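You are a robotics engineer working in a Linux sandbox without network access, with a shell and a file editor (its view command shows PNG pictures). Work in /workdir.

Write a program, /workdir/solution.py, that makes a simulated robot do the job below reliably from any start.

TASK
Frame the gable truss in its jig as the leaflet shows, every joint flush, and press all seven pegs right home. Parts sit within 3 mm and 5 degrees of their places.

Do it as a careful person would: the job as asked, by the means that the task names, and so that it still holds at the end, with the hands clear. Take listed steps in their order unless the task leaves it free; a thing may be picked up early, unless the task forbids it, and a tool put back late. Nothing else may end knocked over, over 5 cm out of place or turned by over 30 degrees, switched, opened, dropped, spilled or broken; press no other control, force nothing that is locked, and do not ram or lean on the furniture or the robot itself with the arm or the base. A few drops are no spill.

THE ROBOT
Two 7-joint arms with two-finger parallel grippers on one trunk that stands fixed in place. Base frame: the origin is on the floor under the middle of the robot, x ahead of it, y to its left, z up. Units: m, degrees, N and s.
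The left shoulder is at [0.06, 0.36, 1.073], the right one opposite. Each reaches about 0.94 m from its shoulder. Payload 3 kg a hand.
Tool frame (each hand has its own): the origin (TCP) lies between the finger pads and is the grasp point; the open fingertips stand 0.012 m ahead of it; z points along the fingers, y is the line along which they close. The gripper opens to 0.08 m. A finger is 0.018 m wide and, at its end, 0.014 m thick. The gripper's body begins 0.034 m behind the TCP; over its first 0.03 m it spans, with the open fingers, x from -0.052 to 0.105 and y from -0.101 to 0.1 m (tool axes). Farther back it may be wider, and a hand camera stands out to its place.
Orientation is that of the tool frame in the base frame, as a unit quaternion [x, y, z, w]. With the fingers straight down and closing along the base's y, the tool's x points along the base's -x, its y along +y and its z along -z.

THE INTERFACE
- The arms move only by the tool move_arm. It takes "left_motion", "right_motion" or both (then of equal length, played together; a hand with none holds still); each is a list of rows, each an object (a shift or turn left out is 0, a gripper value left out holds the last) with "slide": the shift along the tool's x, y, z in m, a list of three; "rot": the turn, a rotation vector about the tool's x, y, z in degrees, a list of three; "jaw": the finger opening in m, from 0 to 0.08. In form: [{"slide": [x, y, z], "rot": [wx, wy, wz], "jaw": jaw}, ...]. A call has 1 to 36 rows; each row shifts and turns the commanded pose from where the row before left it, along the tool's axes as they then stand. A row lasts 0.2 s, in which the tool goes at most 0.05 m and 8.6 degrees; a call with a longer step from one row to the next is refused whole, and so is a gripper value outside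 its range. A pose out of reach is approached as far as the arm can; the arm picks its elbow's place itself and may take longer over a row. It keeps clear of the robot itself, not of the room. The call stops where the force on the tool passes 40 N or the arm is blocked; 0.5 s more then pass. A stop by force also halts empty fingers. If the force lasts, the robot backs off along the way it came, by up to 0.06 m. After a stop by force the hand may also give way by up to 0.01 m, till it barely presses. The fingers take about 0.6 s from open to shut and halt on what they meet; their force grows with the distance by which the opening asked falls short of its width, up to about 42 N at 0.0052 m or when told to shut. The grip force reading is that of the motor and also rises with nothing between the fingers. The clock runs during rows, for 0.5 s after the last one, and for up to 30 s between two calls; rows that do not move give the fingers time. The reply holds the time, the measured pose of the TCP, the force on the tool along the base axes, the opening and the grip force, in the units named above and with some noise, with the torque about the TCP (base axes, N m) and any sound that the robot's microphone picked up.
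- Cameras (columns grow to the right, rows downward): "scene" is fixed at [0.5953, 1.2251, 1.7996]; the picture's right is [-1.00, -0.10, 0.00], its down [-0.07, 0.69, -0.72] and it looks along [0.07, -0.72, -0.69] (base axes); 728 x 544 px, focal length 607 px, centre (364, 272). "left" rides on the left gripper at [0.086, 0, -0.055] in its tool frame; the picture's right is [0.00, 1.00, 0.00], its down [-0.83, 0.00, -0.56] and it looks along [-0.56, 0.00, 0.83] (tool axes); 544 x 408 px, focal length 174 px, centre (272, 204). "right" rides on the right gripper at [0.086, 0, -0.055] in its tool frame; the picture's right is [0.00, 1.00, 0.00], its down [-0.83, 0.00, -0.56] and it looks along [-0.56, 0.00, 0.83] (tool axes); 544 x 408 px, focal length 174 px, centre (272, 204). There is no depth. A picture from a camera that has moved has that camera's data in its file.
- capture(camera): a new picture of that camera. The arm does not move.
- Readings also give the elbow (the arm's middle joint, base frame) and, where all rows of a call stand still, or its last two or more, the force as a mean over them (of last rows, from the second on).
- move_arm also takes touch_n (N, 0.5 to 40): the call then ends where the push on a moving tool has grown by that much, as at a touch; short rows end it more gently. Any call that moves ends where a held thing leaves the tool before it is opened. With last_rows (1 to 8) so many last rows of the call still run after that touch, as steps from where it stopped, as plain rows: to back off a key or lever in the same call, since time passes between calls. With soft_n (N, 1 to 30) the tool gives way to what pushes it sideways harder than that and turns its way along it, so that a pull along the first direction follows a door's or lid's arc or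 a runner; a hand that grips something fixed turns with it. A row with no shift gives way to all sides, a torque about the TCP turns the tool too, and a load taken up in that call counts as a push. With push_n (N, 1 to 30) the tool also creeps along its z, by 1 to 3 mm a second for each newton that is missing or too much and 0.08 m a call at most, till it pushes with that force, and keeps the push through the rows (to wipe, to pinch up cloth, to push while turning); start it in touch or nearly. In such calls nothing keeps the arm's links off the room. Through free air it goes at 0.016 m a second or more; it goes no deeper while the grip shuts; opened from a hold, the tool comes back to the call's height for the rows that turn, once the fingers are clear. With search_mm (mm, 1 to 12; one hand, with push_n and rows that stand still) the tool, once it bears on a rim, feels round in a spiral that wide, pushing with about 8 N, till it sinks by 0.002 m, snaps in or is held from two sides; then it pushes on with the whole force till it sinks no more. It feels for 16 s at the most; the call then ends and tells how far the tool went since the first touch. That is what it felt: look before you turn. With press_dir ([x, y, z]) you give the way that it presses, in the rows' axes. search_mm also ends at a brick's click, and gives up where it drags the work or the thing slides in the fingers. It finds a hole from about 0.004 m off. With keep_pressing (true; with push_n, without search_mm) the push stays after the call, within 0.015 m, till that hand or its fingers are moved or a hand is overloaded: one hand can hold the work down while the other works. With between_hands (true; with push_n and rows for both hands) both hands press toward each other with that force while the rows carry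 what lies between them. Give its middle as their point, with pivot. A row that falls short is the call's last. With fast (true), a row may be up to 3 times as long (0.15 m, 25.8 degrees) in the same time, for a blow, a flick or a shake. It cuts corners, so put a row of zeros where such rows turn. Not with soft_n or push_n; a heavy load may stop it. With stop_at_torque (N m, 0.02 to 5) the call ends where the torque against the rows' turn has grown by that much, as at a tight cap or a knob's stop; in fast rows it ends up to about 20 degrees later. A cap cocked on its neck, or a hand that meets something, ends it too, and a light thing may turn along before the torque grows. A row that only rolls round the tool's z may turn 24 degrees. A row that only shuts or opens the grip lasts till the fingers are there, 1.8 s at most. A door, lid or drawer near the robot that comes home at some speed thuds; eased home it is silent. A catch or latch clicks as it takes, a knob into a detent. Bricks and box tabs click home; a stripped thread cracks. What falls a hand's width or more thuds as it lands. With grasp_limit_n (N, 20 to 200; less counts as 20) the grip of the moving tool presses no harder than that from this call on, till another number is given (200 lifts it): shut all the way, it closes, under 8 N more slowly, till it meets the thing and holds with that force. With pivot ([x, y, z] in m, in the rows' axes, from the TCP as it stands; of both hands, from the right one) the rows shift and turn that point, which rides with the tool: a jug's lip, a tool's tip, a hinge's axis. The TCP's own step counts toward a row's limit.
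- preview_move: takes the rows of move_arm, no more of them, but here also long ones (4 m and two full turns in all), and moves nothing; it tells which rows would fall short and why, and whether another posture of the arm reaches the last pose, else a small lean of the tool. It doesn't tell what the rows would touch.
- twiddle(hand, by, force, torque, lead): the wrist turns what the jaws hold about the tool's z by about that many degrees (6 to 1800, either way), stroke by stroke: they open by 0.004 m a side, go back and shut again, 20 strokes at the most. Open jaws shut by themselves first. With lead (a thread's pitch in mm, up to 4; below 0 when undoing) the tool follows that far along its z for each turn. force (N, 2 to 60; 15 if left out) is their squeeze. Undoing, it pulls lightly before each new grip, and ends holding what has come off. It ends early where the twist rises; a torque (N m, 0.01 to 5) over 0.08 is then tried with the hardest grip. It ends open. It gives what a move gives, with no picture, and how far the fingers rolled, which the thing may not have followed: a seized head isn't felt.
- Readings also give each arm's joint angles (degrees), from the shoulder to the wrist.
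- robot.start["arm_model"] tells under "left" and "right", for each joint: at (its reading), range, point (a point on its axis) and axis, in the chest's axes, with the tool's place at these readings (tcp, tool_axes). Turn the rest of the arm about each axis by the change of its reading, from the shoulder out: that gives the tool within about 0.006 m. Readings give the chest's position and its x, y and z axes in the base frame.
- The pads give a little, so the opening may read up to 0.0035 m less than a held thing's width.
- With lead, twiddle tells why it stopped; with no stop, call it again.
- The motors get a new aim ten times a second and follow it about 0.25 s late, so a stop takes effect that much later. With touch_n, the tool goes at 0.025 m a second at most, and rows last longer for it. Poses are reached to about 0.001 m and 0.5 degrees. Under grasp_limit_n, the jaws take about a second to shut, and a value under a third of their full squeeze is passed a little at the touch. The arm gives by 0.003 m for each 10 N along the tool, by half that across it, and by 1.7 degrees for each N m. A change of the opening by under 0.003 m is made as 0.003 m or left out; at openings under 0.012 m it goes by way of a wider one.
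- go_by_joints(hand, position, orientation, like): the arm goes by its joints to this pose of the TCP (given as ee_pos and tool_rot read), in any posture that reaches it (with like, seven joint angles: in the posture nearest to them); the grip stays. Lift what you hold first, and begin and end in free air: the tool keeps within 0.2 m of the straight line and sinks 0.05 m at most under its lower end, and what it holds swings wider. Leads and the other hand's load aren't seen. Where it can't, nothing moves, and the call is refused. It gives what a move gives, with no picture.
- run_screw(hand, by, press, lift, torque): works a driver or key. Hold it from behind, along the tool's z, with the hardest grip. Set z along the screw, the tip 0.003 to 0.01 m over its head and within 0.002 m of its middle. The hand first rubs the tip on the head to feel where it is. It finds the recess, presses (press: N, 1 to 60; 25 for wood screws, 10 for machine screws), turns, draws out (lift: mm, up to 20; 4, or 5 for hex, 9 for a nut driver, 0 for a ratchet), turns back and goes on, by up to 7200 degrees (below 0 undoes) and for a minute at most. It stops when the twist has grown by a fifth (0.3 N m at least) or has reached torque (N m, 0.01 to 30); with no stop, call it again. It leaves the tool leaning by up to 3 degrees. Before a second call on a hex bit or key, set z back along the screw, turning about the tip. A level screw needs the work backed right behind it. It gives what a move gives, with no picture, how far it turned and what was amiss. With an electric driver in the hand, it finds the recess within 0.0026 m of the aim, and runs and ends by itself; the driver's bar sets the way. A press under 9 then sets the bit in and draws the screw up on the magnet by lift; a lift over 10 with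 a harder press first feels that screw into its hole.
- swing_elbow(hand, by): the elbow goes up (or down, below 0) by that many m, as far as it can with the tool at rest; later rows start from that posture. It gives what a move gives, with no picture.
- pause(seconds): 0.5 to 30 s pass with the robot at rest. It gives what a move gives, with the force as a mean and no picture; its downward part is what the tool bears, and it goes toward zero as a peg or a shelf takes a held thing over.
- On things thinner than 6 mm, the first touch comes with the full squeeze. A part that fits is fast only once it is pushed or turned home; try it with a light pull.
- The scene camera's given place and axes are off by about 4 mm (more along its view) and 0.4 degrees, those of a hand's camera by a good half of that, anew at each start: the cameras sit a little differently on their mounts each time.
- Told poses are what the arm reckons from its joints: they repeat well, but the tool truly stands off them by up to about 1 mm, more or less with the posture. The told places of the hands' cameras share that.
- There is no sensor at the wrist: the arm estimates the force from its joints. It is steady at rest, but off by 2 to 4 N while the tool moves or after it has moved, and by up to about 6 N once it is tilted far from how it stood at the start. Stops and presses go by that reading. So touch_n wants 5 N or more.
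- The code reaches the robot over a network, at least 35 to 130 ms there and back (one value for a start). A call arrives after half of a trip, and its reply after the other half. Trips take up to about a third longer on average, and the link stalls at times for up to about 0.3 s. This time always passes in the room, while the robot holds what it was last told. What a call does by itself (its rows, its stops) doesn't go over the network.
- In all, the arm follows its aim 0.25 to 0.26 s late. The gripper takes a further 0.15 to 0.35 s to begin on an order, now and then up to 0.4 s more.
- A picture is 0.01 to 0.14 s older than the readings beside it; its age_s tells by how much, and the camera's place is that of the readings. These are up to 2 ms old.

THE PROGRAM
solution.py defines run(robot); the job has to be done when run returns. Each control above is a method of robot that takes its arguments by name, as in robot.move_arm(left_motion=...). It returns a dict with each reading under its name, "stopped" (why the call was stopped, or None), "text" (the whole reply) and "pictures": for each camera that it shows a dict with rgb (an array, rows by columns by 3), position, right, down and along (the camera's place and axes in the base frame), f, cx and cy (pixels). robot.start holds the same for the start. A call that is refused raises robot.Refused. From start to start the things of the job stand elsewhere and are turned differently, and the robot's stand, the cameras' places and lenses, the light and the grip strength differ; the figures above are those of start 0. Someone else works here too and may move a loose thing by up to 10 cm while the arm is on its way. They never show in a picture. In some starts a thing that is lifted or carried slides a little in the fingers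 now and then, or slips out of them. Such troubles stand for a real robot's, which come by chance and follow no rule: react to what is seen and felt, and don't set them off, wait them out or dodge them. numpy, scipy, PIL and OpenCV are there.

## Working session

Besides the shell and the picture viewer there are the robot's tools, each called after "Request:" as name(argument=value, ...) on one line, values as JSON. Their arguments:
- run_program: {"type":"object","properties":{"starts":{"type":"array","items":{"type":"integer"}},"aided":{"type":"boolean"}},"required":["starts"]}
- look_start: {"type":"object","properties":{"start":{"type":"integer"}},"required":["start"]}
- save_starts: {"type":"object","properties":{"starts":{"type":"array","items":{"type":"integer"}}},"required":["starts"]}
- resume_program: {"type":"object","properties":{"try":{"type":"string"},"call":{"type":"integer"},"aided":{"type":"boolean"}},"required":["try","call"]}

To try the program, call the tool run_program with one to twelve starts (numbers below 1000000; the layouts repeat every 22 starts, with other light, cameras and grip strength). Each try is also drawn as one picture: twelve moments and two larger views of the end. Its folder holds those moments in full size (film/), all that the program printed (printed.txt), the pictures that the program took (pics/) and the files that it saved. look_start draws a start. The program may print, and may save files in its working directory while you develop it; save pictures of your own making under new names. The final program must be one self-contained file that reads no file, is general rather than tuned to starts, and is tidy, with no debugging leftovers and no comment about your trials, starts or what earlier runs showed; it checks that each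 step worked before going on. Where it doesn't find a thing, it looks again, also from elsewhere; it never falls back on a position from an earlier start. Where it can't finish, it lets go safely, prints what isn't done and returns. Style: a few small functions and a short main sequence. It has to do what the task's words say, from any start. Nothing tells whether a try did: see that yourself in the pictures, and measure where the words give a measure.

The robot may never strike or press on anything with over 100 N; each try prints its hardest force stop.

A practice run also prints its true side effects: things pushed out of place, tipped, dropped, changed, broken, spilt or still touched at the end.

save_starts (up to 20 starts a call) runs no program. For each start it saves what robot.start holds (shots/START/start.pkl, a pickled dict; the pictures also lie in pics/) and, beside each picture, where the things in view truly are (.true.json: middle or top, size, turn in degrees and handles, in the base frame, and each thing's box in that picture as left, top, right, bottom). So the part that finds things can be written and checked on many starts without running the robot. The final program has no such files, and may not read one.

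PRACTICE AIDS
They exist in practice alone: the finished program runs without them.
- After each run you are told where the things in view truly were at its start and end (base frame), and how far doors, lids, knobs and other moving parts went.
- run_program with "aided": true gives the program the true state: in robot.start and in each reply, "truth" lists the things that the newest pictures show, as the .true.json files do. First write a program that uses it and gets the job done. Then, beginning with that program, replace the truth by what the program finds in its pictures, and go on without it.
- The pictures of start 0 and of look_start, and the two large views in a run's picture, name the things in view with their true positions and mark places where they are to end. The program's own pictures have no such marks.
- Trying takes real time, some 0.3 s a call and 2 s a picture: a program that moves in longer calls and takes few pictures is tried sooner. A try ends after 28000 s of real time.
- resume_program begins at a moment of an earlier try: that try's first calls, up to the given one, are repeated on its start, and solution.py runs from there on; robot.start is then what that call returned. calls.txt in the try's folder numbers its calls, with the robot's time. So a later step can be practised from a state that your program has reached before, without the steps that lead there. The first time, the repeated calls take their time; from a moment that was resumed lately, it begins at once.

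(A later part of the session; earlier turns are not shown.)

```bash
cd /workdir/dev; python3 st.py 31; cat ../runs/031_start47/log.txt | cut -c1-220 | sed -n '30,140p'
```

```text
031_start40 422  TBl. NOPLAN NOPLAN LSl. KPlS KPl. LSl. RSl(miss#59)(seek0.99@130)(seek0.73@130) RSl. RSl. RSlS LRlS LRl. RRl. Pl. Pl! Pl. Pl! Pl. Pl! Pl. Pl! Pl. Pl(FORCE@358)! Pl. Pl! Pr. Pr(FORCE@416)!
031_start41 429  TBr. KPl. LSl. LSlS RSl. LRl. RRr. Pr. Pl. Pl! Pr. Pl. Pl! Pr. Pl. Pl! Pr. Pl! Pr. Pl. Pl! Pr. Pl! Pr. Pr!
031_start42 478  TBl. KPl. LSl. LSlS RSl. LRl. RRr. RRl. Pr. Pl. Pl! Pl. Pl! Pr. Pl. Pl! Pr. Pl. Pl! Pr.. Pl.... Pl! Pr. Pl. Pl! Pr. Pr(FORCE@470)(FORCE@472)!
031_start43 470  TBl. KPlS KPl. LSl(LOST@92)(seek0.99@103)(seek0.73@103) LSl. RSl. LRlS LRl. RRr. Pl(LOST@204)(seek0.94@215) Pr Pl. Pl! Pl. Pl! Pr. Pl. Pl! Pr. Pl! Pr. Pl. Pl! Pr. Pl! Pr. Pr!
031_start44 469  TBl(LOST@50)(seek0.88@59) KPl. LSl. RSr. RSl. LRl. RRr(FORCE@166)(seek0.97@179)(seek0.77@179) RRr. Pr. Pl. Pl! Pr. Pl.. Pl! Pr. Pl. Pl! Pr. Pl! Pr. Pl. Pl! Pr. Pl! Pr. Pr!
031_start45 399  TBl. KPl. KPlS LSl. RSl.. LRl(LOST@129)(seek1.0@140)(seek0.88@140) LRl.... RRr. Pl. Pl! Pl. Pl! Pl. Pl! Pl. Pl! Pl. Pl! Pl. Pl! Pr... Pr!
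031_start46 375  TBl. KPlS KPl. LSl. RSr. RSl. LRl. RRr. Pl. Pl! Pl. Pl! Pl. Pl! Pl. Pl! Pl. Pl! Pl. Pl! Pr. Pl!
031_start47 99  TBl.. KPlS(miss#34)(seek0.99@78) NOPLAN LRl. NOPLAN
031_start48 519  TBl. KPl(LOST@64)(seek0.23@76)(seek0.2@84)(seek0.55@96)(seek0.28@106)(seek0.31@115)(seek0.24@123)(seek0.99@133) KPl. LSl. RSr. RSl. LRl. RRr. Pr... Pl. Pl! Pr. Pl. Pl! Pr. Pl. Pl! Pr. Pl! Pr. Pl. Pl! Pr. Pl! Pr. Pr!
031_start49 643  TBl. KPl. LSl. RSl. LRl. RRr. RRl...... RSlS. RRl...... RSlS RRr. Pr. Pl. Pl! Pl... Pl! Pr. Pl. Pl! Pr. Pl! Pr.. Pl............(miss#316)(seek0.91@536) Pr. Pl. Pl! Pr. Pl! Pr. Pl!
031_start50 500  TBl.... KPlS KPl(miss#46)(seek0.98@97) KPl. LSl. LSlS RSr. RSl. LRl. RRr. Pr. Pl. Pl! Pr. Pl. Pl! Pr. Pl. Pl! Pr. Pl! Pr. Pl. Pl! Pr. Pl! Pr. Pr!
031_start59 432  TBl. KPl. LSl(miss#35)(seek0.99@87)(seek0.69@87) LSl. RSr.. RSl. LRl. RRr. Pl... Pl! Pl. Pl! Pr. Pl. Pl! Pr. Pl! Pr. Pl. Pl! Pr. Pl! Pr. Pl!
34 l travel [-100.7  199.5  200.8] w80.0 F [0.7, -1.4, -0.3]    
36 l travel [-60.3 470.4 200.6] w80.0 F [-0.1, -1.1, 0.1]    
38 l travel [  2.2 486.3 199.2] w80.0 F [-1.0, -0.7, -0.1]    
>> search ('tie beam', [15, 17, 19, 35, 37, 39], 0.97, '[-146.3   30.8    4. ] [ 0.03 -0.32 -0.44]')
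>> search ('right rafter', [15, 17, 19, 35, 37, 39], 0.98, '[ 170.6 -436.5   15.3] [ -0.01  -0.13 125.58]')
>> search ('left rafter', [15, 17, 19, 35, 37, 39], 0.95, '[121.3 416.5  16.4] [-0.37  0.32 51.87]')
>> search ('left rafter', [15, 17, 19, 35, 37, 39], 0.96, '[121.4 416.7  16.3] [ 0.09  0.08 51.89]')
>> search ('right rafter', [15, 17, 19, 35, 37, 39], 0.75, '[117.  416.9  16.8] [  0.38  -0.11 -54.37]')
>> search ('king post', [15, 17, 19, 35, 37, 39], 0.97, '[ 15.4 580.8  15.3] [  0.41   0.09 147.46]')
>> search ('left strut', [15, 17, 19, 35, 37, 39], 0.99, '[-179.   466.5   16.1] [-0.02  0.49 26.45]')
>> search ('right strut', [15, 17, 19, 35, 37, 39], 0.97, '[-169.2 -471.5   15.6] [  0.39   0.04 138.45]')
>> search ('right strut', [15, 17, 19, 35, 37, 39], 0.97, '[-169.2 -471.5   15.6] [  0.39   0.04 138.45]')
>> search ('left strut', [15, 17, 19, 35, 37, 39], 0.74, '[-169.  -471.1   15.4] [-0.02  0.21 32.41]')
>> search ('peg block', [15, 17, 19, 35, 37, 39], 1.0, '[ -30.5 -548.6  -13.1] [ -0.13   0.18 -90.88]')
>> restock [0.58, 0.92, 1.0, 0.96, 0.88, 0.89, 0.87, 0.0]
>> plan_carry ('tie beam', 'left', '[0. 0. 0.] lean 0 y-1', '[0. 0. 0.] [0. 0. 0.]', True)
40 l travel [-145.9   31.6   95.4] w54.0 F [0.1, -0.5, 0.0]    
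41 l travel [-146.3   30.1   75.8] w54.0 F [1.3, -1.4, 1.3]    
   fit#17 refit tie beam [42] 0.76 d [-0.3 -0.1 -0.8] [ 0.43 -0.26 -0.01] at [-146.2   30.5  -13.7] [ 0.29  0.11 -0.45]
   fit#18 refit tie beam [42] 0.84 d [ 1.  0. -0.] [ 0.   -0.    0.01] at [-146.2   31.4  -12. ] [ 0.    0.   -0.45]
43 l grasp [-146.4   31.3   54.5] w54.0 F [0.1, -1.5, 1.1]    
44 l grasp [-146.    31.2    4.5] w54.0 F [1.1, 0.2, 2.2] {'touch_n': 10}   
45 l close_on [-146.1   31.2    4.5] w38.0 F [1.4, -0.1, 2.2]    
46 l lift_and_lower [-145.9   31.5   28.9] w38.0 F [-0.3, -1.7, -5.0]    
47 l travel [-146.3   31.6   80.1] w38.0 F [-0.8, -1.8, -3.5]    
48 l travel [-0.6 -0.3 79.7] w38.0 F [-1.8, -0.6, -2.0]    
49 l travel [ 0.4 -0.1 67.1] w38.0 F [0.3, -1.6, -1.5]    
50 l lift_and_lower [ 0.4  0.  67.2] w38.0 F [0.3, -1.6, -1.5]    
   fit#20 <genexpr> tie beam [51] 1.00 d [-0.3 -0.2 -0. ] [-0.23  0.8   0.12] at [ 0.2 -0.  50.6] [-0.97 -0.21  0.17]
   fit#21 <genexpr> tie beam [51] 0.97 d [-0.9 -0.1 -0.8] [-0.11  0.24  0.09] at [ 0.1 -0.6 49.8] [-0.4  -0.09  0.14]
52 l lift_and_lower [ 0.3 -0.6 61.1] w38.0 F [2.1, -1.5, -1.2]    
53 l lift_and_lower [ 0.6  0.  21. ] w38.0 F [0.9, -0.7, -0.7] {'touch_n': 10}  STOP row 22 (left hand): changed by as much as was asked 
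54 l lift_and_lower [-0.5 -0.7 66.5] w38.0 F [0.9, -1.4, -3.1]    
   fit#23 <genexpr> tie beam [55] 0.97 d [-0.4 -0.1 -0. ] [-0.14  1.03  0.07] at [-0.3 -0.7 50.1] [-1.2  -0.12  0.12]
   fit#24 <genexpr> tie beam [55] 0.96 d [-0.9 -0.1 -0.8] [-0.14  0.49  0.08] at [-0.2 -1.2 49.3] [-0.66 -0.12  0.13]
56 l lift_and_lower [-0.6 -0.6 61.4] w38.0 F [1.6, -1.3, -0.9]    
57 l lift_and_lower [-0.1 -0.  16.7] w38.0 F [-0.1, -1.2, -1.8] {'touch_n': 10}  STOP row 25 (left hand): changed by as much as was asked 
58 l let_go [ 0.  -0.  16.7] w44.0 F [-0.2, -1.5, 1.0]    
59 l let_go [ -0.5  -0.4 104.9] w44.0 F [0.2, 0.0, -1.5]    
   fit#26 refit tie beam [60] 0.68 d [-0.2 -0.   0.3] [-0.22  0.39  0.06] at [-0.  -0.   0.5] [-0.56 -0.19  0.11]
   fit#27 refit tie beam [60] 0.93 d [-0.2  0.   0. ] [-0.  0. -0.] at [-0.1 -0.1  0. ] [-0.   -0.    0.11]
61 l travel [  49.9 -150.2  159.9] w80.0 F [0.7, -0.5, -0.6]    
63 l travel [139.3  -0.2 159.7] w80.0 F [0.1, -2.0, 1.0]    
65 l travel [ 49.2 149.2 160.2] w80.0 F [1.4, -0.6, 1.6]    
   fit#31 refit tie beam [62, 64, 66] 0.92 d [-0.4  0.  -0.4] [0.36 0.01 0.01] at [-0.1 -0.6 -0.4] [-0.01  0.36  0.12]
   fit#32 refit tie beam [62, 64, 66] 0.91 d [-0.   0.1 -0. ] [ 0.  0. -0.] at [-0.1 -0.6 -0. ] [-0.    0.    0.12]
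>> plan_carry ('king post', 'left', '[114.   0.  -0.] lean 0 y-1', '[ 19.  508.5 -13.2] [  0.35  -0.1  147.46]', False)
67 l travel [-81.4 641.8  95.3] w80.0 F [1.7, -3.0, 1.3]    
68 l travel [-81.4 641.8  76. ] w73.0 F [-1.3, -1.2, 1.2]    
   fit#33 look Jig [69] 0.00 d [ 0.  -0.   0.1] [0.02 0.01 0.  ] 
   fit#34 refit king post [69] 0.07 d [-8.  -0.6  0.5] [-0.08 -0.33  1.34] at [-73.5 577.  -12.2] [  0.8   -0.14 148.8 ]
70 l let_go [-81.7 641.6  76.2] w73.0 F [-1.3, -1.2, 1.2]    
71 l let_go [-82.4 641.2 106.4] w73.0 F [-0.6, -1.4, 0.1]    
72 l travel [-34.8 510.7 179.9] w80.0 F [0.8, -0.9, 0.3]    
74 l travel [ 43.3 452.8 179.8] w80.0 F [-1.0, -0.5, 0.8]    
76 l travel [-23.2 516.8 179.9] w80.0 F [1.5, -2.4, 0.9]    
78 l travel [-87.6 590.3 179.8] w80.0 F [1.6, -2.1, 0.8]    
   fit#38 look Jig [79] 0.00 d [0. 0. 0.] [0. 0. 0.] 
>> search ('king post', [73, 75, 77, 79], 0.99, '[ 88.6 560.5  15.4] [ -0.17   0.3  147.56]')
>> plan_carry None
>> plan_carry ('left rafter', 'left', '[-15.   0.  -0.] lean 6 y+1', '[ 16. 288. -12.] [  0.     0.   143.13]', True)
80 l travel [100.8 417.4  95. ] w80.0 F [-0.4, 0.1, 2.0]    
81 l travel [105.6 417.2  95.3] w54.0 F [-0.4, 0.1, 0.7]    
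82 l travel [106.8 416.5  75.5] w54.0 F [0.6, -1.8, 1.0]    
   fit#39 look Jig [83] 0.00 d [ 0.1  0.  -0. ] [-0.   -0.   -0.01] 
   fit#40 refit left rafter [83] 0.99 d [0.4 0.4 0.2] [-0.12 -0.13 -0.03] at [ 49.8 253.1 -11.6] [-0.08  0.01 51.86]
   fit#41 refit left rafter [83] 0.99 d [0.3 0.  0. ] [ 0. -0. -0.] at [ 50.1 253.2 -12. ] [-0.   -0.   51.85]
84 l grasp [107.2 418.   55. ] w54.0 F [1.6, -0.2, 1.8]    
85 l grasp [107.3 417.5  16.1] w54.0 F [-0.1, -0.8, 1.5] {'touch_n': 10}   
86 l close_on [107.3 417.4  16.2] w38.0 F [0.0, -1.3, 1.9]    
87 l lift_and_lower [107.9 418.1  41.6] w38.0 F [1.5, -0.3, -1.8]    
88 l travel [107.6 417.7  92.3] w38.0 F [0.7, -1.4, -2.0]    
89 l travel [ 99.7 418.1  92.2] w38.0 F [2.0, -2.0, -1.6]    
90 l travel [-140.   185.4   92.5] w38.0 F [-0.4, -0.5, -1.0]    
91 l travel [-139.8  184.8   65.5] w38.0 F [-0.1, -0.9, -1.2]    
92 l lift_and_lower [-139.8  184.6   66.6] w38.0 F [0.2, -1.3, -1.9]    
   fit#43 <genexpr> left rafter [93] 0.94 d [ 0.8  0.2 -0. ] [ 0.   -0.29  0.12] at [-211.9   36.2   38.9] [ -0.21  -0.52 143.43]
   fit#44 <genexpr> left rafter [93] 0.94 d [ 1.3  0.1 -0.3] [ 0.02 -0.12  0.06] at [-211.8   36.8   38.7] [ -0.26  -0.29 143.37]
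94 l lift_and_lower [-140.1  185.8   61.8] w38.0 F [-0.1, -1.4, -1.0]    
95 l lift_and_lower [-139.6  186.    16. ] w38.0 F [0.5, -0.6, 3.2] {'touch_n': 10}  STOP row 25 (left hand): changed by as much as was asked 
96 l let_go [-139.6  186.    16.1] w44.0 F [1.2, -0.4, 1.8]    
97 l let_go [-140.6  186.3  104.6] w44.0 F [0.0, -1.1, -1.6]    
   fit#46 refit left rafter [98] 1.00 d [-0.1  0.2 -0.5] [-0.12  0.14  0.13] at [-211.9   36.6  -12.8] [ -0.27  -0.16 143.44]
   fit#47 refit left rafter [98] 1.00 d [-0.2  0.1 -0. ] [-0.    0.    0.01] at [-212.    36.5  -12. ] [ -0.     0.   143.46]
>> plan_carry None
99 l travel [-142.9  207.6  240. ] w80.0 F [1.2, -2.4, 0.0]    
```

View /workdir/runs/031_start47/film.png

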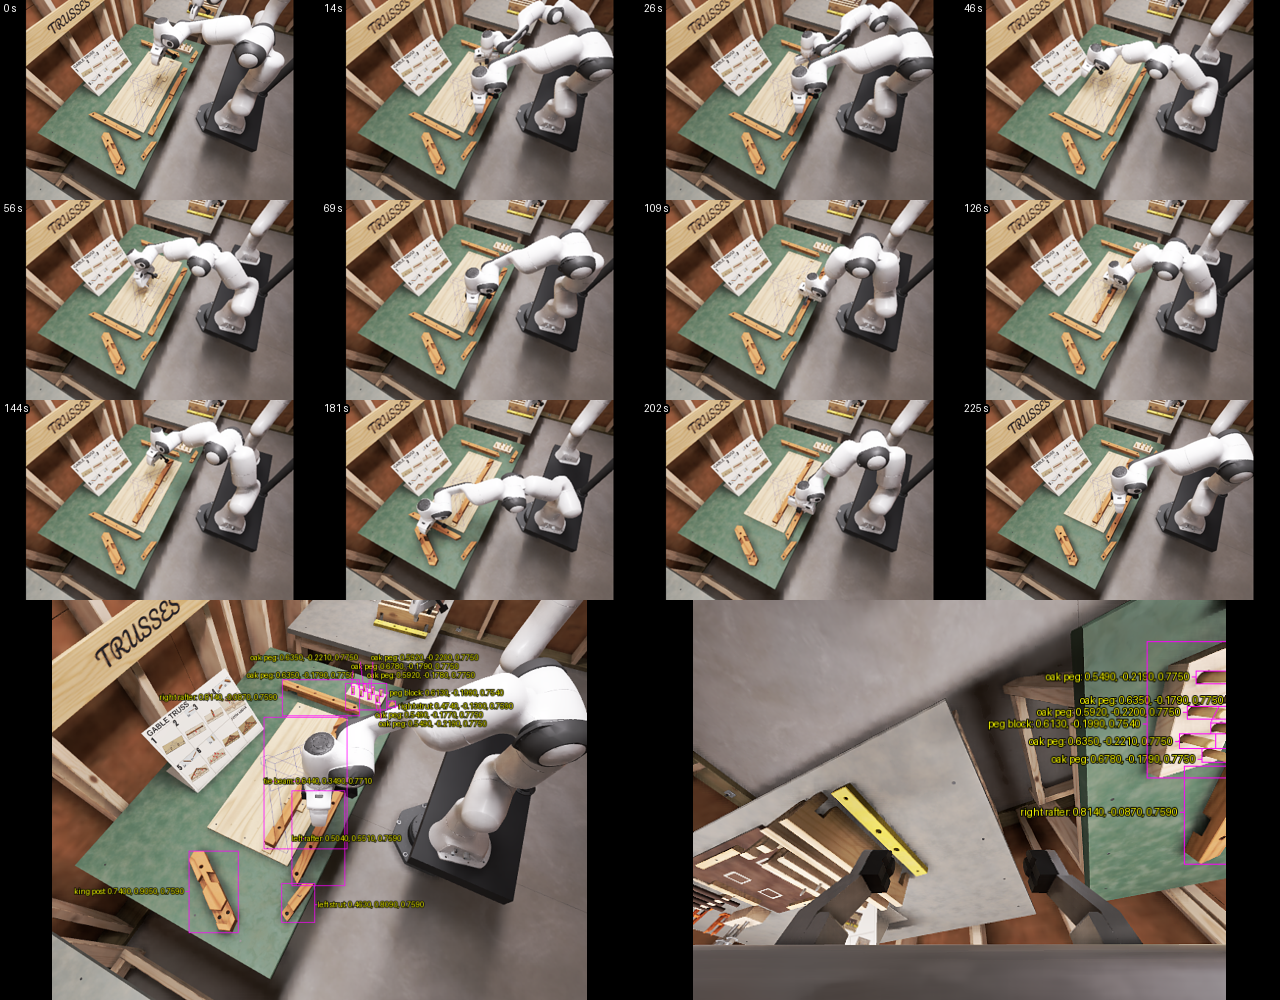

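```bash
cd /workdir/dev; cat sl.py; python3 sl.py 31.44 158 172 f | cut -c1-230; echo; python3 sl.py 31.44 44 54 f | cut -c1-200
```

```text
# sl.py RUN from to: short log
import sys,glob,re
r=sys.argv[1].split('.'); d=glob.glob('/workdir/runs/%03d_start%s'%(int(r[0]),(r+['*'])[1]))[0]; a,b=map(int,sys.argv[2:4]); call=0; full=len(sys.argv)>4
for l in open(d+'/log.txt'):
    n=re.match(r'\d+',l)
    if n: call=int(n[0])
    if not a<=call<=b or 'look Jig' in l: continue
    if n and not full and not re.search('touch_n|STOP|heard',l): continue
    l=re.sub(r'LAG (\[.*?\]) \[.*?\]',r'L\1',l); l=re.sub(r"<genexpr> |\((left|right) hand\): |changed by as much as was asked|{'touch_n': \d+}|'|refit |lift_and_|row \d+",'',l)
    l=re.sub(r' +',' ',l).replace('[ ','[').replace(' ]',']').replace('[0. 0. 0.] [0. 0. 0.]','H').replace('. ',' ').replace('.]',']').replace('-0 ','0 ').replace(',','')
    l=re.sub(r'(left|right|king|tie) (strut|rafter|post|beam)',lambda m:(m[1][0]+m[2][0]).upper(),l)
    if 'fit#' in l and not full: l=re.sub(r'(d \[.*?\]) \[.*?\]',r'\1',l)
    print(l.strip()[:170])
158 l travel [-191.8 407.4 239.5] w80.0 F [0.6 -1.1 -0.9]
159 r travel [100.7 -424.2 95.3] w80.0 F [0.8 -1.5 0.0]
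160 r travel [157 -424.7 95.8] w54.0 F [-0.4 -0.8 -1.5]
161 r travel [158.5 -425.5 75.2] w54.0 F [-1.2 -1.1 0.2]
fit#74 RR [162] 1.00 d [0.7 -0.2 -0.6] [-0.08 0.19 0.09] at [86.6 -261.3 -12.8] [0.39 0.33 -49.49]
fit#75 RR [162] 0.99 d [-0.7 -0.1 -0] [0 0.01 -0.01] at [85.9 -261.4 -12] [0 0.01 -49.5]
163 r grasp [157.2 -425.5 55.2] w54.0 F [-0.4 -2.3 0.6]
164 r grasp [157.7 -425 16.8] w54.0 F [-2.0 -1.5 1.2]
165 r close_on [157.7 -425.1 17] w38.0 F [-2.0 -1.7 1.3]
166 r lower [157.6 -424.9 37.9] w32.9 F [-1.0 -0.7 -0.1] STOP passed its limit at 40 N
167 r travel [157.6 -424.8 93.3] w32.9 F [0.3 -0.7 0.3]
168 r travel [100.1 -425 93.3] w32.9 F [-0.8 -1.2 -0.4]
169 r travel [71.4 -164.8 93.7] w32.9 F [-0.7 -1.3 0.5]
170 r travel [71.9 -163.7 79.6] w32.9 F [-0.4 -0.8 -0.7]
171 r let_go [71.9 -163.8 79.7] w43.9 F [-0.5 -0.6 -0.6]
172 r let_go [72.6 -163.7 110.4] w43.9 F [0.1 -0.3 0.3]

44 l grasp [-157.9 3.4 55.2] w54.0 F [-0.2 -1.1 1.1]
45 l grasp [-157.5 3.6 5.1] w54.0 F [-0.2 -0.6 1.0]
46 l close_on [-157.7 3.6 5.1] w38.0 F [0.7 -0.8 0.4]
47 l lower [-156.7 3.9 29.9] w38.0 F [-0.2 -1.2 -4.0]
48 l travel [-157.7 4 81.7] w38.0 F [0.2 -0.6 -4.4]
49 l travel [0.4 -0.3 81.6] w38.0 F [-1.7 -0.5 -4.0]
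50 l travel [0.7 -0.5 68.1] w0.0 F [-0.5 -1.4 2.3] STOP the held thing left the tool
51 l let_go [0.6 -0.4 68] w43.8 F [-0.7 -1.3 2.4]
52 l let_go [0.4 -0.4 105.1] w43.8 F [-0.1 -0.3 -1.0]
53 l travel [-49.3 -70.2 180] w79.8 F [0.3 -0.8 -0.9]
```

```bash
cd /workdir/dev; grep -n "plan_carry\|frame_truss\|press_peg" ../runs/031_start49/log.txt | cut -c1-170
```

```text
45:>> plan_carry ('tie beam', 'left', '[0. 0. 0.] lean 0 y-1', '[0. 0. 0.] [0. 0. 0.]', True)
66:>> plan_carry ('king post', 'left', '[0. 0. 0.] lean 6 y+1', '[0. 0. 0.] [0. 0. 0.]', True)
89:>> plan_carry ('left strut', 'left', '[0. 0. 0.] lean 0 y+1', '[-0.  0.  0.] [0. 0. 0.]', True)
111:>> plan_carry ('right strut', 'left', '[ 0. -0.  0.] lean 0 y+1', '[-0.  0.  0.] [ 0.  0. -0.]', True)
133:>> plan_carry ('left rafter', 'left', '[ 0.  0. -0.] lean 0 y+1', '[-0.  0.  0.] [ 0.  0. -0.]', True)
159:>> plan_carry ('right rafter', 'right', '[ 0.  0. -0.] lean 12 y-1', '[ 16. -88. -12.] [  -0.     -0.   -143.13]', True)
186:>> plan_carry ('right rafter', 'left', '[ 0.  0. -0.] lean 0 y+1', '[-0.  0.  0.] [0. 0. 0.]', True)
259:>> plan_carry ('right strut', 'left', '[ 0. -0.  6.] lean 6 y+1', '[-0.  0.  0.] [ 0.  0. -0.]', False)
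273:>> plan_carry ('right rafter', 'left', '[15.  0. -0.] lean 0 y+1', '[-0.  0.  0.] [0. 0. 0.]', True)
355:>> plan_carry ('right strut', 'left', '[ 0. -0.  6.] lean 0 y+1', '[-0.  0.  0.] [ 0.  0. -0.]', False)
368:>> plan_carry ('right rafter', 'right', '[-15.   0.  -0.] lean 0 y+1', '[-0.  0.  0.] [0. 0. 0.]', True)
410:>> frame_truss [0.4 0.  0.7 0.  0.8 0.  1.  0.  1.  0.  1.1 0. ]
411:>> plan_carry ('peg', 'right', '[0. 0. 0.] lean 0 y+1', '[   0. -260.   25.] [ 0.  0. 30.]', True)
434:>> plan_carry ('peg', 'left', '[0. 0. 0.] lean 0 y+1', '[  0. 260.  25.] [ 0.  0. 15.]', True)
456:>> plan_carry ('peg', 'left', '[0. 0. 0.] lean 0 y+1', '[  0. 260.  25.] [ 0.  0. 15.]', True)
458:326 l press_peg [  0.6 259.9  79.8] w0.0 F [-1.9, 0.1, -1.5] {'touch_n': 8}  STOP row 15 (left hand): changed by as much as was asked 
466:334 l press_peg [ -0.1 260.1 100.1] w0.0 F [-1.3, 0.6, -1.6]    
467:>> press_peg (array([  0., 260.,   0.]), True)
468:>> plan_carry ('peg', 'left', '[0. 0. 0.] lean 30 y+1', '[118.1 102.5  25. ] [  0.   0. -75.]', True)
504:>> plan_carry ('peg', 'left', '[0. 0. 0.] lean 0 y+1', '[118.1 102.5  25. ] [0. 0. 0.]', True)
506:361 l press_peg [118.4 103.1  77.6] w0.0 F [-1.7, -0.1, 3.7] {'touch_n': 8}   
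513:368 l press_peg [118.3 102.6 101.7] w0.0 F [-2.3, 0.4, -1.0]    
514:>> press_peg (array([118.1, 102.5,   0. ]), True)
515:>> plan_carry ('peg', 'right', '[0. 0. 0.] lean 0 y+1', '[   0. -260.   25.] [ 0.  0. 30.]', True)
538:>> plan_carry ('peg', 'left', '[0. 0. 0.] lean 0 y+1', '[184.1  14.5  25. ] [0. 0. 0.]', True)
560:>> plan_carry ('peg', 'left', '[0. 0. 0.] lean 0 y+1', '[184.1  14.5  25. ] [0. 0. 0.]', True)
562:403 l press_peg [184.1  14.5  79.5] w0.0 F [-1.5, -0.1, 6.1] {'touch_n': 8} LAG [ 0.  -0.   3.5] [5.1, 59.3, 3.3, 61.5, -3.6, 59.2, 8.5]  
570:411 l press_peg [183.4  13.9 102.7] w0.0 F [-1.9, 0.7, -0.3]    
571:>> press_peg (array([184.1,  14.5,   0. ]), True)
572:>> plan_carry ('peg', 'right', '[0. 0. 0.] lean 24 y+1', '[ 0.  0. 25.] [ 0.  0. 45.]', True)
595:>> plan_carry ('peg', 'left', '[0. 0. 0.] lean 0 y+1', '[ 0.  0. 25.] [  0.   0. -15.]', True)
598:432 l press_peg [ 0.4 -0.1 79.3] w0.0 F [-0.7, 0.5, 5.4] {'touch_n': 8} LAG [ 0.4 -0.1  3.3] [4.8, 28.9, 5.9, 117.2, -5.4, 34.2, -0.8]  
605:439 l press_peg [ -0.8  -0.4 101.7] w0.0 F [0.1, -0.7, 0.7]    
606:>> press_peg (array([0., 0., 0.]), True)
607:>> plan_carry ('peg', 'right', '[0. 0. 0.] lean 0 y+1', '[   0. -260.   25.] [ 0.  0. 30.]', True)
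639:>> plan_carry ('peg', 'left', '[0. 0. 0.] lean 0 y+1', '[184.1 -14.5  25. ] [  0.   0. -15.]', True)
756:>> plan_carry ('peg', 'right', '[ -7.5   0.  -22.5] lean 90 y+1', '[-140.  -177.5   -6. ] [-69.28  69.28  69.28]', True)
778:>> plan_carry ('peg', 'left', '[-10.5   0.   -3. ] lean 36 y+1', '[184.1 -14.5  25. ] [ 0.  0. 45.]', True)
801:>> plan_carry ('peg', 'left', '[0. 0. 0.] lean 0 y+1', '[184.1 -14.5  25. ] [  0.   0. -15.]', True)
803:575 l press_peg [185.  -14.2  79.5] w0.0 F [0.1, 0.1, 3.8] {'touch_n': 8}   
811:583 l press_peg [183.1 -14.5 100.9] w0.0 F [-0.6, -0.1, 0.5]    
812:>> press_peg (array([184.1, -14.5,   0. ]), True)
813:>> plan_carry ('peg', 'right', '[0. 0. 0.] lean 30 y+1', '[ 118.1 -102.5   25. ] [ 0.  0. 15.]', True)
838:>> plan_carry ('peg', 'left', '[0. 0. 0.] lean 0 y+1', '[ 118.1 -102.5   25. ] [  0.   0. -15.]', True)
841:606 l press_peg [ 118.6 -102.6   77.9] w0.0 F [-1.5, 1.6, 3.9] {'touch_n': 8}   
848:613 l press_peg [ 117.3 -102.8  101.5] w0.0 F [-1.3, 0.6, -0.6]    
849:>> press_peg (array([ 118.1, -102.5,    0. ]), True)
850:>> plan_carry ('peg', 'right', '[0. 0. 0.] lean 0 y+1', '[   0. -260.   25.] [ 0.  0. 30.]', True)
875:>> plan_carry ('peg', 'left', '[0. 0. 0.] lean 0 y+1', '[   0. -260.   25.] [  0.   0. -30.]', True)
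878:635 l press_peg [  -0.1 -260.5   78. ] w0.0 F [-1.6, -0.4, 4.0] {'touch_n': 8}   
885:642 l press_peg [   0.2 -259.4  100.2] w0.0 F [-2.6, -0.7, 0.4]    
886:>> press_peg (array([   0., -260.,    0.]), True)
```

```bash
cd /workdir/dev; sed -n '45,410p' ../runs/031_start49/log.txt | grep -E "refit|plan_carry|STOP" | sed -E "s/\(left hand\): changed by as much as was asked//; s/\(right hand\): changed by as much as was asked//; s/\{'touch_n': 10\}//; s/ +/ /g; s/ d \[[^]]*\] \[[^]]*\]//" | cut -c1-130
```

```text
>> plan_carry ('tie beam', 'left', '[0. 0. 0.] lean 0 y-1', '[0. 0. 0.] [0. 0. 0.]', True)
 fit#17 refit tie beam [43] 0.82 at [-156.2 8.9 -13.4] [-0.01 0.12 -2.83]
 fit#18 refit tie beam [43] 0.85 at [-156.2 9.7 -12. ] [ 0. 0. -2.83]
54 l lift_and_lower [-0. 1.4 17.2] w38.1 F [-1.9, 0.9, 0.6] STOP row 25 
 fit#23 refit tie beam [57] 0.79 at [0.2 0.1 0.5] [-0.78 0.05 -0.12]
 fit#24 refit tie beam [57] 0.93 at [0.2 0.2 0. ] [-0. -0. -0.11]
>> plan_carry ('king post', 'left', '[0. 0. 0.] lean 6 y+1', '[0. 0. 0.] [0. 0. 0.]', True)
 fit#26 refit king post [60] 0.97 at [ 7.9 506.1 -13.2] [-0.1 -0.17 1.04]
 fit#27 refit king post [60] 0.95 at [ 7.8 506. -12. ] [-0. 0. 1.08]
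 fit#32 refit king post [75] 0.98 at [ 0.5 0.3 -0.5] [0.04 0.03 0.15]
 fit#33 refit king post [75] 0.98 at [ 0.4 0.3 -0. ] [0. 0. 0.15]
>> plan_carry ('left strut', 'left', '[0. 0. 0.] lean 0 y+1', '[-0. 0. 0.] [0. 0. 0.]', True)
 fit#35 refit left strut [78] 1.00 at [-260.5 421.9 -12.6] [-0.29 0.03 31.12]
 fit#36 refit left strut [78] 0.99 at [-260.5 421.7 -12. ] [-0. 0. 31.12]
 fit#41 refit left strut [92] 0.99 at [ 1.1 0.8 -0.8] [-0.12 0.27 0.13]
 fit#42 refit left strut [92] 0.97 at [ 0.7 0.4 -0. ] [-0. 0. 0.17]
>> plan_carry ('right strut', 'left', '[ 0. -0. 0.] lean 0 y+1', '[-0. 0. 0.] [ 0. 0. -0.]', True)
 fit#44 refit right strut [95] 1.00 at [-181.3 -421.6 -12.4] [ -0.13 0.03 -56.19]
 fit#45 refit right strut [95] 1.00 at [-181.3 -421.4 -12. ] [ -0. 0. -56.21]
 fit#50 refit right strut [109] 1.00 at [ 1.5 -1.7 -2. ] [-0.13 -0.48 0.15]
 fit#51 refit right strut [109] 1.00 at [ 0.8 -0.6 -0. ] [0. 0. 0.04]
>> plan_carry ('left rafter', 'left', '[ 0. 0. -0.] lean 0 y+1', '[-0. 0. 0.] [ 0. 0. -0.]', True)
 fit#53 refit left rafter [113] 1.00 at [ 50.2 252.2 -12.5] [ 0.03 0.11 55.71]
 fit#54 refit left rafter [113] 1.00 at [ 50.1 252.2 -12. ] [ 0. 0.01 55.71]
125 l lift_and_lower [ 72.7 163.6 28.5] w38.1 F [-1.3, 0.2, 1.6] STOP row 26 
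 fit#59 refit left rafter [128] 0.99 at [ 0. 0.3 -0.2] [0.19 0.09 0.06]
 fit#60 refit left rafter [128] 0.99 at [-0. 0.3 -0. ] [0. 0. 0.05]
>> plan_carry ('right rafter', 'right', '[ 0. 0. -0.] lean 12 y-1', '[ 16. -88. -12.] [ -0. -0. -143.13]', True)
 fit#62 refit right rafter [134] 1.00 at [ 139.9 -255.9 -11. ] [ -0.02 -0.21 128.69]
 fit#63 refit right rafter [134] 0.96 at [ 140.1 -255.9 -12. ] [ -0. -0. 128.68]
 fit#68 refit right rafter [149] 1.00 at [-212.2 164.9 -14.4] [ 0.08 -0.09 -143.28]
 fit#69 refit right rafter [149] 0.76 at [-212.3 164.1 -12. ] [ -0. -0.01 -143.27]
>> plan_carry ('right rafter', 'left', '[ 0. 0. -0.] lean 0 y+1', '[-0. 0. 0.] [0. 0. 0.]', True)
 fit#71 refit right rafter [153] 0.99 at [-212.1 166. -12.4] [ -0.15 0.13 -143.2 ]
 fit#72 refit right rafter [153] 0.99 at [-212.1 166.2 -12. ] [ 0. 0.01 -143.2 ]
164 l lift_and_lower [ 70.7 -164.9 43.4] w38.1 F [-0.9, -1.9, -0.4] STOP row 19 
170 l lift_and_lower [ 72.3 -164.7 47.6] w38.1 F [-0.4, 0.1, 1.8] STOP row 17 
174 l lift_and_lower [ 72.7 -163.7 47. ] w38.1 F [-1.4, 1.6, 1.9] STOP row 16 
178 l lift_and_lower [ 71.1 -165.4 47.3] w38.1 F [-0.7, 0.7, 1.2] STOP row 17 
182 l lift_and_lower [ 72.5 -165.2 47. ] w38.1 F [-1.5, 0.3, -0.6] STOP row 17 
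186 l lift_and_lower [ 71. -163.6 47.2] w38.1 F [-1.3, 1.3, 0.5] STOP row 16 
 fit#95 refit right rafter [189] 0.98 at [-2. -0.4 14.6] [ 2.38 -2.06 0.09]
 fit#99 refit tie beam [191, 193, 195] 0.92 at [-0.2 0. -0.5] [ 0.08 0.28 -0.04]
 fit#100 refit tie beam [191, 193, 195] 0.92 at [-0.2 0.2 -0. ] [ 0. 0. -0.04]
 fit#101 refit king post [191, 193, 195] 0.99 at [ 0.1 0.9 -0.2] [ 0.18 -0.07 0.17]
 fit#102 refit king post [191, 193, 195] 0.99 at [ 0.1 0.9 -0. ] [ 0. -0.01 0.1 ]
 fit#103 refit left strut [191, 193, 195] 1.00 at [0.1 0.6 0.2] [0.01 0.08 0.14]
 fit#104 refit left strut [191, 193, 195] 1.00 at [0.2 0.6 0. ] [-0. 0. 0.13]
 fit#105 refit right strut [191, 193, 195] 1.00 at [ 0.6 -2.1 0.8] [ 0.07 -0.05 -0.87]
 fit#106 refit right strut [191, 193, 195] 0.98 at [ 0.8 -2.3 0. ] [ 0. -0. -0.71]
 fit#107 refit left rafter [191, 193, 195] 0.97 at [ 0.3 0.8 -0.5] [ 0.11 -0.1 0.19]
 fit#108 refit left rafter [191, 193, 195] 0.99 at [-0. 0.5 -0. ] [0. 0. 0.09]
 fit#109 refit right rafter [191, 193, 195] 0.98 at [-2. -0.8 14.4] [ 2.59 -2.9 0.13]
>> plan_carry ('right strut', 'left', '[ 0. -0. 6.] lean 6 y+1', '[-0. 0. 0.] [ 0. 0. -0.]', False)
 fit#111 refit right strut [198] 1.00 at [ 0.7 -3. -0.4] [-0. -0.11 -1.04]
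 fit#112 refit right strut [198] 1.00 at [ 0.5 -2.7 -0. ] [-0. -0. -1.09]
 fit#114 refit right strut [205] 1.00 at [ 1. -2.1 -2.4] [-0.01 0.26 0.27]
 fit#115 refit right strut [205] 1.00 at [ 0.3 -0.9 -0. ] [-0. -0. 0.2]
>> plan_carry ('right rafter', 'left', '[15. 0. -0.] lean 0 y+1', '[-0. 0. 0.] [0. 0. 0.]', True)
 fit#117 refit right rafter [208] 0.99 at [-0.7 0.6 14.3] [ 2.58 -2.97 -0.01]
220 l lift_and_lower [ 81.8 -152.5 47.7] w38.1 F [-0.1, -0.5, 1.7] STOP row 16 
226 l lift_and_lower [ 81.7 -152.9 47.8] w38.1 F [-2.3, 0.9, 1.9] STOP row 16 
232 l lift_and_lower [ 81.1 -151.1 41.1] w38.1 F [-0.3, 1.2, -1.1] STOP row 17 
236 l lift_and_lower [ 81.1 -152.6 43.3] w38.1 F [-0.6, 0.7, 3.2] STOP row 19 
242 l lift_and_lower [ 82.5 -153.1 47.7] w38.1 F [0.3, -0.9, -0.2] STOP row 17 
246 l lift_and_lower [ 80.3 -151.9 42.8] w38.1 F [-2.0, 0.1, 2.1] STOP row 18 
 fit#149 refit right rafter [249] 0.99 at [-1.2 -0.2 12.6] [ 2.12 -1.99 0.15]
 fit#153 refit tie beam [251, 253, 255] 0.93 at [-0.4 0.1 -0.5] [-0.03 0.35 -0.01]
 fit#154 refit tie beam [251, 253, 255] 0.93 at [-0.4 -0.4 -0. ] [0. 0. 0.]
 fit#155 refit king post [251, 253, 255] 1.00 at [ 0. 0.9 -0.4] [ 0.14 -0.11 0.2 ]
 fit#156 refit king post [251, 253, 255] 0.98 at [ 0.1 1. -0. ] [ 0. -0.01 0.08]
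 fit#157 refit left strut [251, 253, 255] 1.00 at [-0.1 0.8 0. ] [-0.06 0.02 -0.18]
 fit#158 refit left strut [251, 253, 255] 1.00 at [-0.1 0.9 0. ] [-0. 0. -0.2]
 fit#159 refit right strut [251, 253, 255] 1.00 at [-0.4 1.3 -0. ] [0. 0.02 0.39]
 fit#160 refit right strut [251, 253, 255] 1.00 at [-0.4 1.3 -0. ] [0. 0. 0.37]
 fit#161 refit left rafter [251, 253, 255] 0.99 at [-0.1 0.8 -0.6] [-0.01 -0.02 0.22]
 fit#162 refit left rafter [251, 253, 255] 1.00 at [-0.3 0.5 -0. ] [0. 0. 0.16]
 fit#163 refit right rafter [251, 253, 255] 0.98 at [-1.6 -0.8 12.5] [ 2.4 -2.59 0.12]
>> plan_carry ('right strut', 'left', '[ 0. -0. 6.] lean 0 y+1', '[-0. 0. 0.] [ 0. 0. -0.]', False)
 fit#165 refit right strut [258] 1.00 at [-0.1 0.9 -0.4] [-0.13 -0.07 0.37]
 fit#166 refit right strut [258] 1.00 at [-0.3 1.2 -0. ] [-0. -0. 0.35]
 fit#168 refit right strut [265] 1.00 at [ 0.2 -0.7 -1.7] [ 0.03 0.4 -0.03]
 fit#169 refit right strut [265] 1.00 at [-0.1 -0. -0. ] [-0. -0. -0.15]
>> plan_carry ('right rafter', 'right', '[-15. 0. -0.] lean 0 y+1', '[-0. 0. 0.] [0. 0. 0.]', True)
 fit#171 refit right rafter [270] 0.99 at [-1.5 -1.8 13.8] [ 2.53 -2.49 -0.04]
 fit#176 refit right rafter [283] 1.00 at [0.4 0.8 0.2] [-0. 0.23 -0.23]
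 fit#177 refit right rafter [283] 1.00 at [0.4 0.8 0. ] [-0. 0. -0.23]
 fit#181 refit tie beam [286, 288, 290] 0.82 at [-0.1 -0.2 -0.5] [0.03 0.28 0.02]
 fit#182 refit tie beam [286, 288, 290] 0.86 at [-0.2 -0.2 -0. ] [0. 0. 0.03]
 fit#183 refit king post [286, 288, 290] 0.99 at [ 0.3 0.3 -0.5] [ 0.01 -0.03 0.04]
 fit#184 refit king post [286, 288, 290] 0.96 at [ 0.4 0.4 -0. ] [ 0. -0. -0.06]
 fit#185 refit left strut [286, 288, 290] 1.00 at [0. 0.8 0. ] [-0.08 -0.1 -0.08]
 fit#186 refit left strut [286, 288, 290] 1.00 at [0. 0.8 0. ] [-0. -0. -0.06]
 fit#187 refit right strut [286, 288, 290] 1.00 at [ 0.3 0.6 -0.2] [0.1 0.03 0.25]
 fit#188 refit right strut [286, 288, 290] 1.00 at [ 0.3 0.6 -0. ] [0. 0. 0.33]
 fit#189 refit left rafter [286, 288, 290] 0.99 at [ 0. 0.9 -0.4] [0.15 0.15 0.29]
 fit#190 refit left rafter [286, 288, 290] 1.00 at [-0.2 0.6 -0. ] [0. 0. 0.17]
 fit#191 refit right rafter [286, 288, 290] 1.00 at [ 0.2 0.6 -0.3] [-0.02 0.04 -0.15]
 fit#192 refit right rafter [286, 288, 290] 1.00 at [ 0. 0.8 -0. ] [-0. 0. -0.11]
```

```bash
cd /workdir/dev; python3 sl.py 31.49 150 176 f | cut -c1-150; grep -n "look Jig" ../runs/031_start49/log.txt | sed -n 1,60p | cut -c1-90 | head -30
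```

```text
150 r travel [-141.1 -808.3 236.5] w80.1 F [-0.4 -0.7 0.9]
151 l travel [-139.6 -0.2 96.1] w53.9 F [-0.9 0.6 0.3]
152 l travel [-140.8 0.2 76.3] w53.9 F [-0.8 0.4 -0.5]
fit#71 RR [153] 0.99 d [-1.9 0.2 -0.4] [-0.13 0.06 0.07] at [-212.1 166 -12.4] [-0.15 0.13 -143.2]
fit#72 RR [153] 0.99 d [-0.2 0 -0] [0 0.01 -0] at [-212.1 166.2 -12] [0 0.01 -143.2]
154 l grasp [-140.7 2.5 55.4] w53.9 F [0.5 0.5 0.4]
155 l grasp [-140.5 2.5 16.1] w53.9 F [-1.5 0.0 0.7]
156 l close_on [-140.7 2.5 16.2] w38.1 F [-2.1 1.0 0.9]
157 l lower [-141.1 3.1 41.4] w38.1 F [-1.5 0.1 -2.2]
158 l travel [-141.5 3.2 92.2] w38.1 F [-0.2 -1.5 -2.2]
159 l travel [72.2 -163.2 91.3] w38.1 F [-0.7 0.0 -1.4]
160 l travel [72.8 -164.5 78.8] w38.1 F [-0.9 0.9 -1.6]
161 l lower [71.4 -164.1 78.2] w38.1 F [0.1 0.1 -1.4]
fit#74 RR [162] 0.94 d [0.5 0.2 -0] [-0.01 -0.33 0.1] at [-0.3 0.7 50.1] [0.09 0.22 0.15]
fit#75 RR [162] 0.94 d [1.2 0 -0.6] [0.01 0.12 -0.02] at [0.2 1.1 49.5] [-0.26 0.49 0.03]
163 l lower [71.1 -163.9 73.1] w38.1 F [0.6 1.4 0.4]
164 l lower [70.7 -164.9 43.4] w38.1 F [-0.9 -1.9 -0.4] STOP
165 l lower [72 -163.5 77.9] w38.1 F [-0.5 0.1 -1.6]
fit#77 RR [166] 1.00 d [0.6 0.2 -0] [-0.01 -4.09 0.13] at [0.4 1.3 49.6] [3.11 -2.13 0.18]
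fit#78 RR [166] 1.00 d [1.1 0 -0.6] [0 -3.52 -0.01] at [0.9 1.7 49] [2.66 -1.77 0.03]
167 l lower [71.9 -164 78.3] w38.1 F [-0.5 0.6 -0.3]
fit#80 RR [168] 1.00 d [0.5 0.2 -0] [-0.02 0.17 0.08] at [0.4 0.6 50.1] [-0.42 0.26 0.02]
fit#81 RR [168] 0.94 d [1 0 -0.6] [0 0.53 -0] at [0.9 0.9 49.6] [-0.7 0.49 -0.07]
169 l lower [71.7 -164.1 72.6] w38.1 F [-1.7 -0.1 -1.1]
170 l lower [72.3 -164.7 47.6] w38.1 F [-0.4 0.1 1.8] STOP
171 l lower [71.6 -163.1 78] w38.1 F [0.0 1.2 -0.2]
fit#83 RR [172] 0.94 d [0.5 0.1 -0] [-0.02 0.04 0.04] at [0 1.6 49.8] [-0.36 0.28 0.4]
fit#84 RR [172] 0.94 d [0.9 0 -0.5] [-0.01 0.37 -0.01] at [0.4 1.9 49.2] [-0.62 0.49 0.34]
173 l lower [72.4 -163.4 72.2] w38.1 F [-1.5 0.1 -1.3]
174 l lower [72.7 -163.7 47] w38.1 F [-1.4 1.6 1.9] STOP
175 l lower [72.8 -163.5 77.6] w38.1 F [-0.6 1.2 -1.1]
fit#86 RR [176] 0.94 d [0.5 0.1 -0] [-0.04 -0.35 0.07] at [1.1 1.5 49.7] [0.06 0.31 0.37]
fit#87 RR [176] 0.94 d [0.9 0 -0.5] [-0.03 0.01 0.01] at [1.4 1.8 49.1] [-0.23 0.54 0.31]
69:   fit#25 look Jig [60] 0.00 d [0. 0. 0.] [0. 0. 0.] 
92:   fit#34 look Jig [78] 0.00 d [0. 0. 0.] [0. 0. 0.] 
114:   fit#43 look Jig [95] 0.00 d [0. 0. 0.] [0. 0. 0.] 
137:   fit#52 look Jig [113] 0.00 d [ 0.1  0.1 -0.1] [-0.01 -0.   -0.01] 
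149:   fit#55 look Jig [123] 0.00 d [-0.1  0.1 -0.2] [ 0.02 -0.   -0.01] 
156:   fit#58 look Jig [128] 0.00 d [-0.1  0.1 -0.2] [ 0.01  0.   -0.  ] 
164:   fit#61 look Jig [134] 0.00 d [0. 0. 0.] [0. 0. 0.] 
176:   fit#64 look Jig [144] 0.00 d [0. 0. 0.] [0. 0. 0.] 
183:   fit#67 look Jig [149] 0.00 d [0. 0. 0.] [0. 0. 0.] 
200:   fit#73 look Jig [162] 0.00 d [0. 0. 0.] [0. 0. 0.] 
206:   fit#76 look Jig [166] 0.00 d [0. 0. 0.] [0. 0. 0.] 
210:   fit#79 look Jig [168] 0.00 d [0. 0. 0.] [0. 0. 0.] 
216:   fit#82 look Jig [172] 0.00 d [0. 0. 0.] [0. 0. 0.] 
222:   fit#85 look Jig [176] 0.00 d [0. 0. 0.] [0. 0. 0.] 
228:   fit#88 look Jig [180] 0.00 d [0. 0. 0.] [0. 0. 0.] 
234:   fit#91 look Jig [184] 0.00 d [0. 0. 0.] [0. 0. 0.] 
241:   fit#94 look Jig [189] 0.00 d [0. 0. 0.] [0. 0. 0.] 
245:   fit#97 look Jig [193] 0.46 d [ 0. -0.  0.] [ 0.   -0.   -0.01] 
247:   fit#98 look Jig [195] 0.10 d [ 0.  -0.   0.1] [-0. -0.  0.] 
270:   fit#113 look Jig [205] 0.52 d [-0.  0. -0.] [-0.  0.  0.] 
276:   fit#116 look Jig [208] 0.00 d [0. 0. 0.] [0. 0. 0.] 
285:   fit#118 look Jig [216] 0.00 d [0. 0. 0.] [0. 0. 0.] 
289:   fit#121 look Jig [218] 0.00 d [0. 0. 0.] [0. 0. 0.] 
295:   fit#124 look Jig [222] 0.00 d [0. 0. 0.] [0. 0. 0.] 
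299:   fit#127 look Jig [224] 0.00 d [0. 0. 0.] [0. 0. 0.] 
305:   fit#130 look Jig [228] 0.00 d [0. 0. 0.] [0. 0. 0.] 
309:   fit#133 look Jig [230] 0.00 d [0. 0. 0.] [0. 0. 0.] 
315:   fit#136 look Jig [234] 0.00 d [0. 0. 0.] [0. 0. 0.] 
321:   fit#139 look Jig [238] 0.00 d [0. 0. 0.] [0. 0. 0.] 
325:   fit#142 look Jig [240] 0.00 d [0. 0. 0.] [0. 0. 0.] 
```

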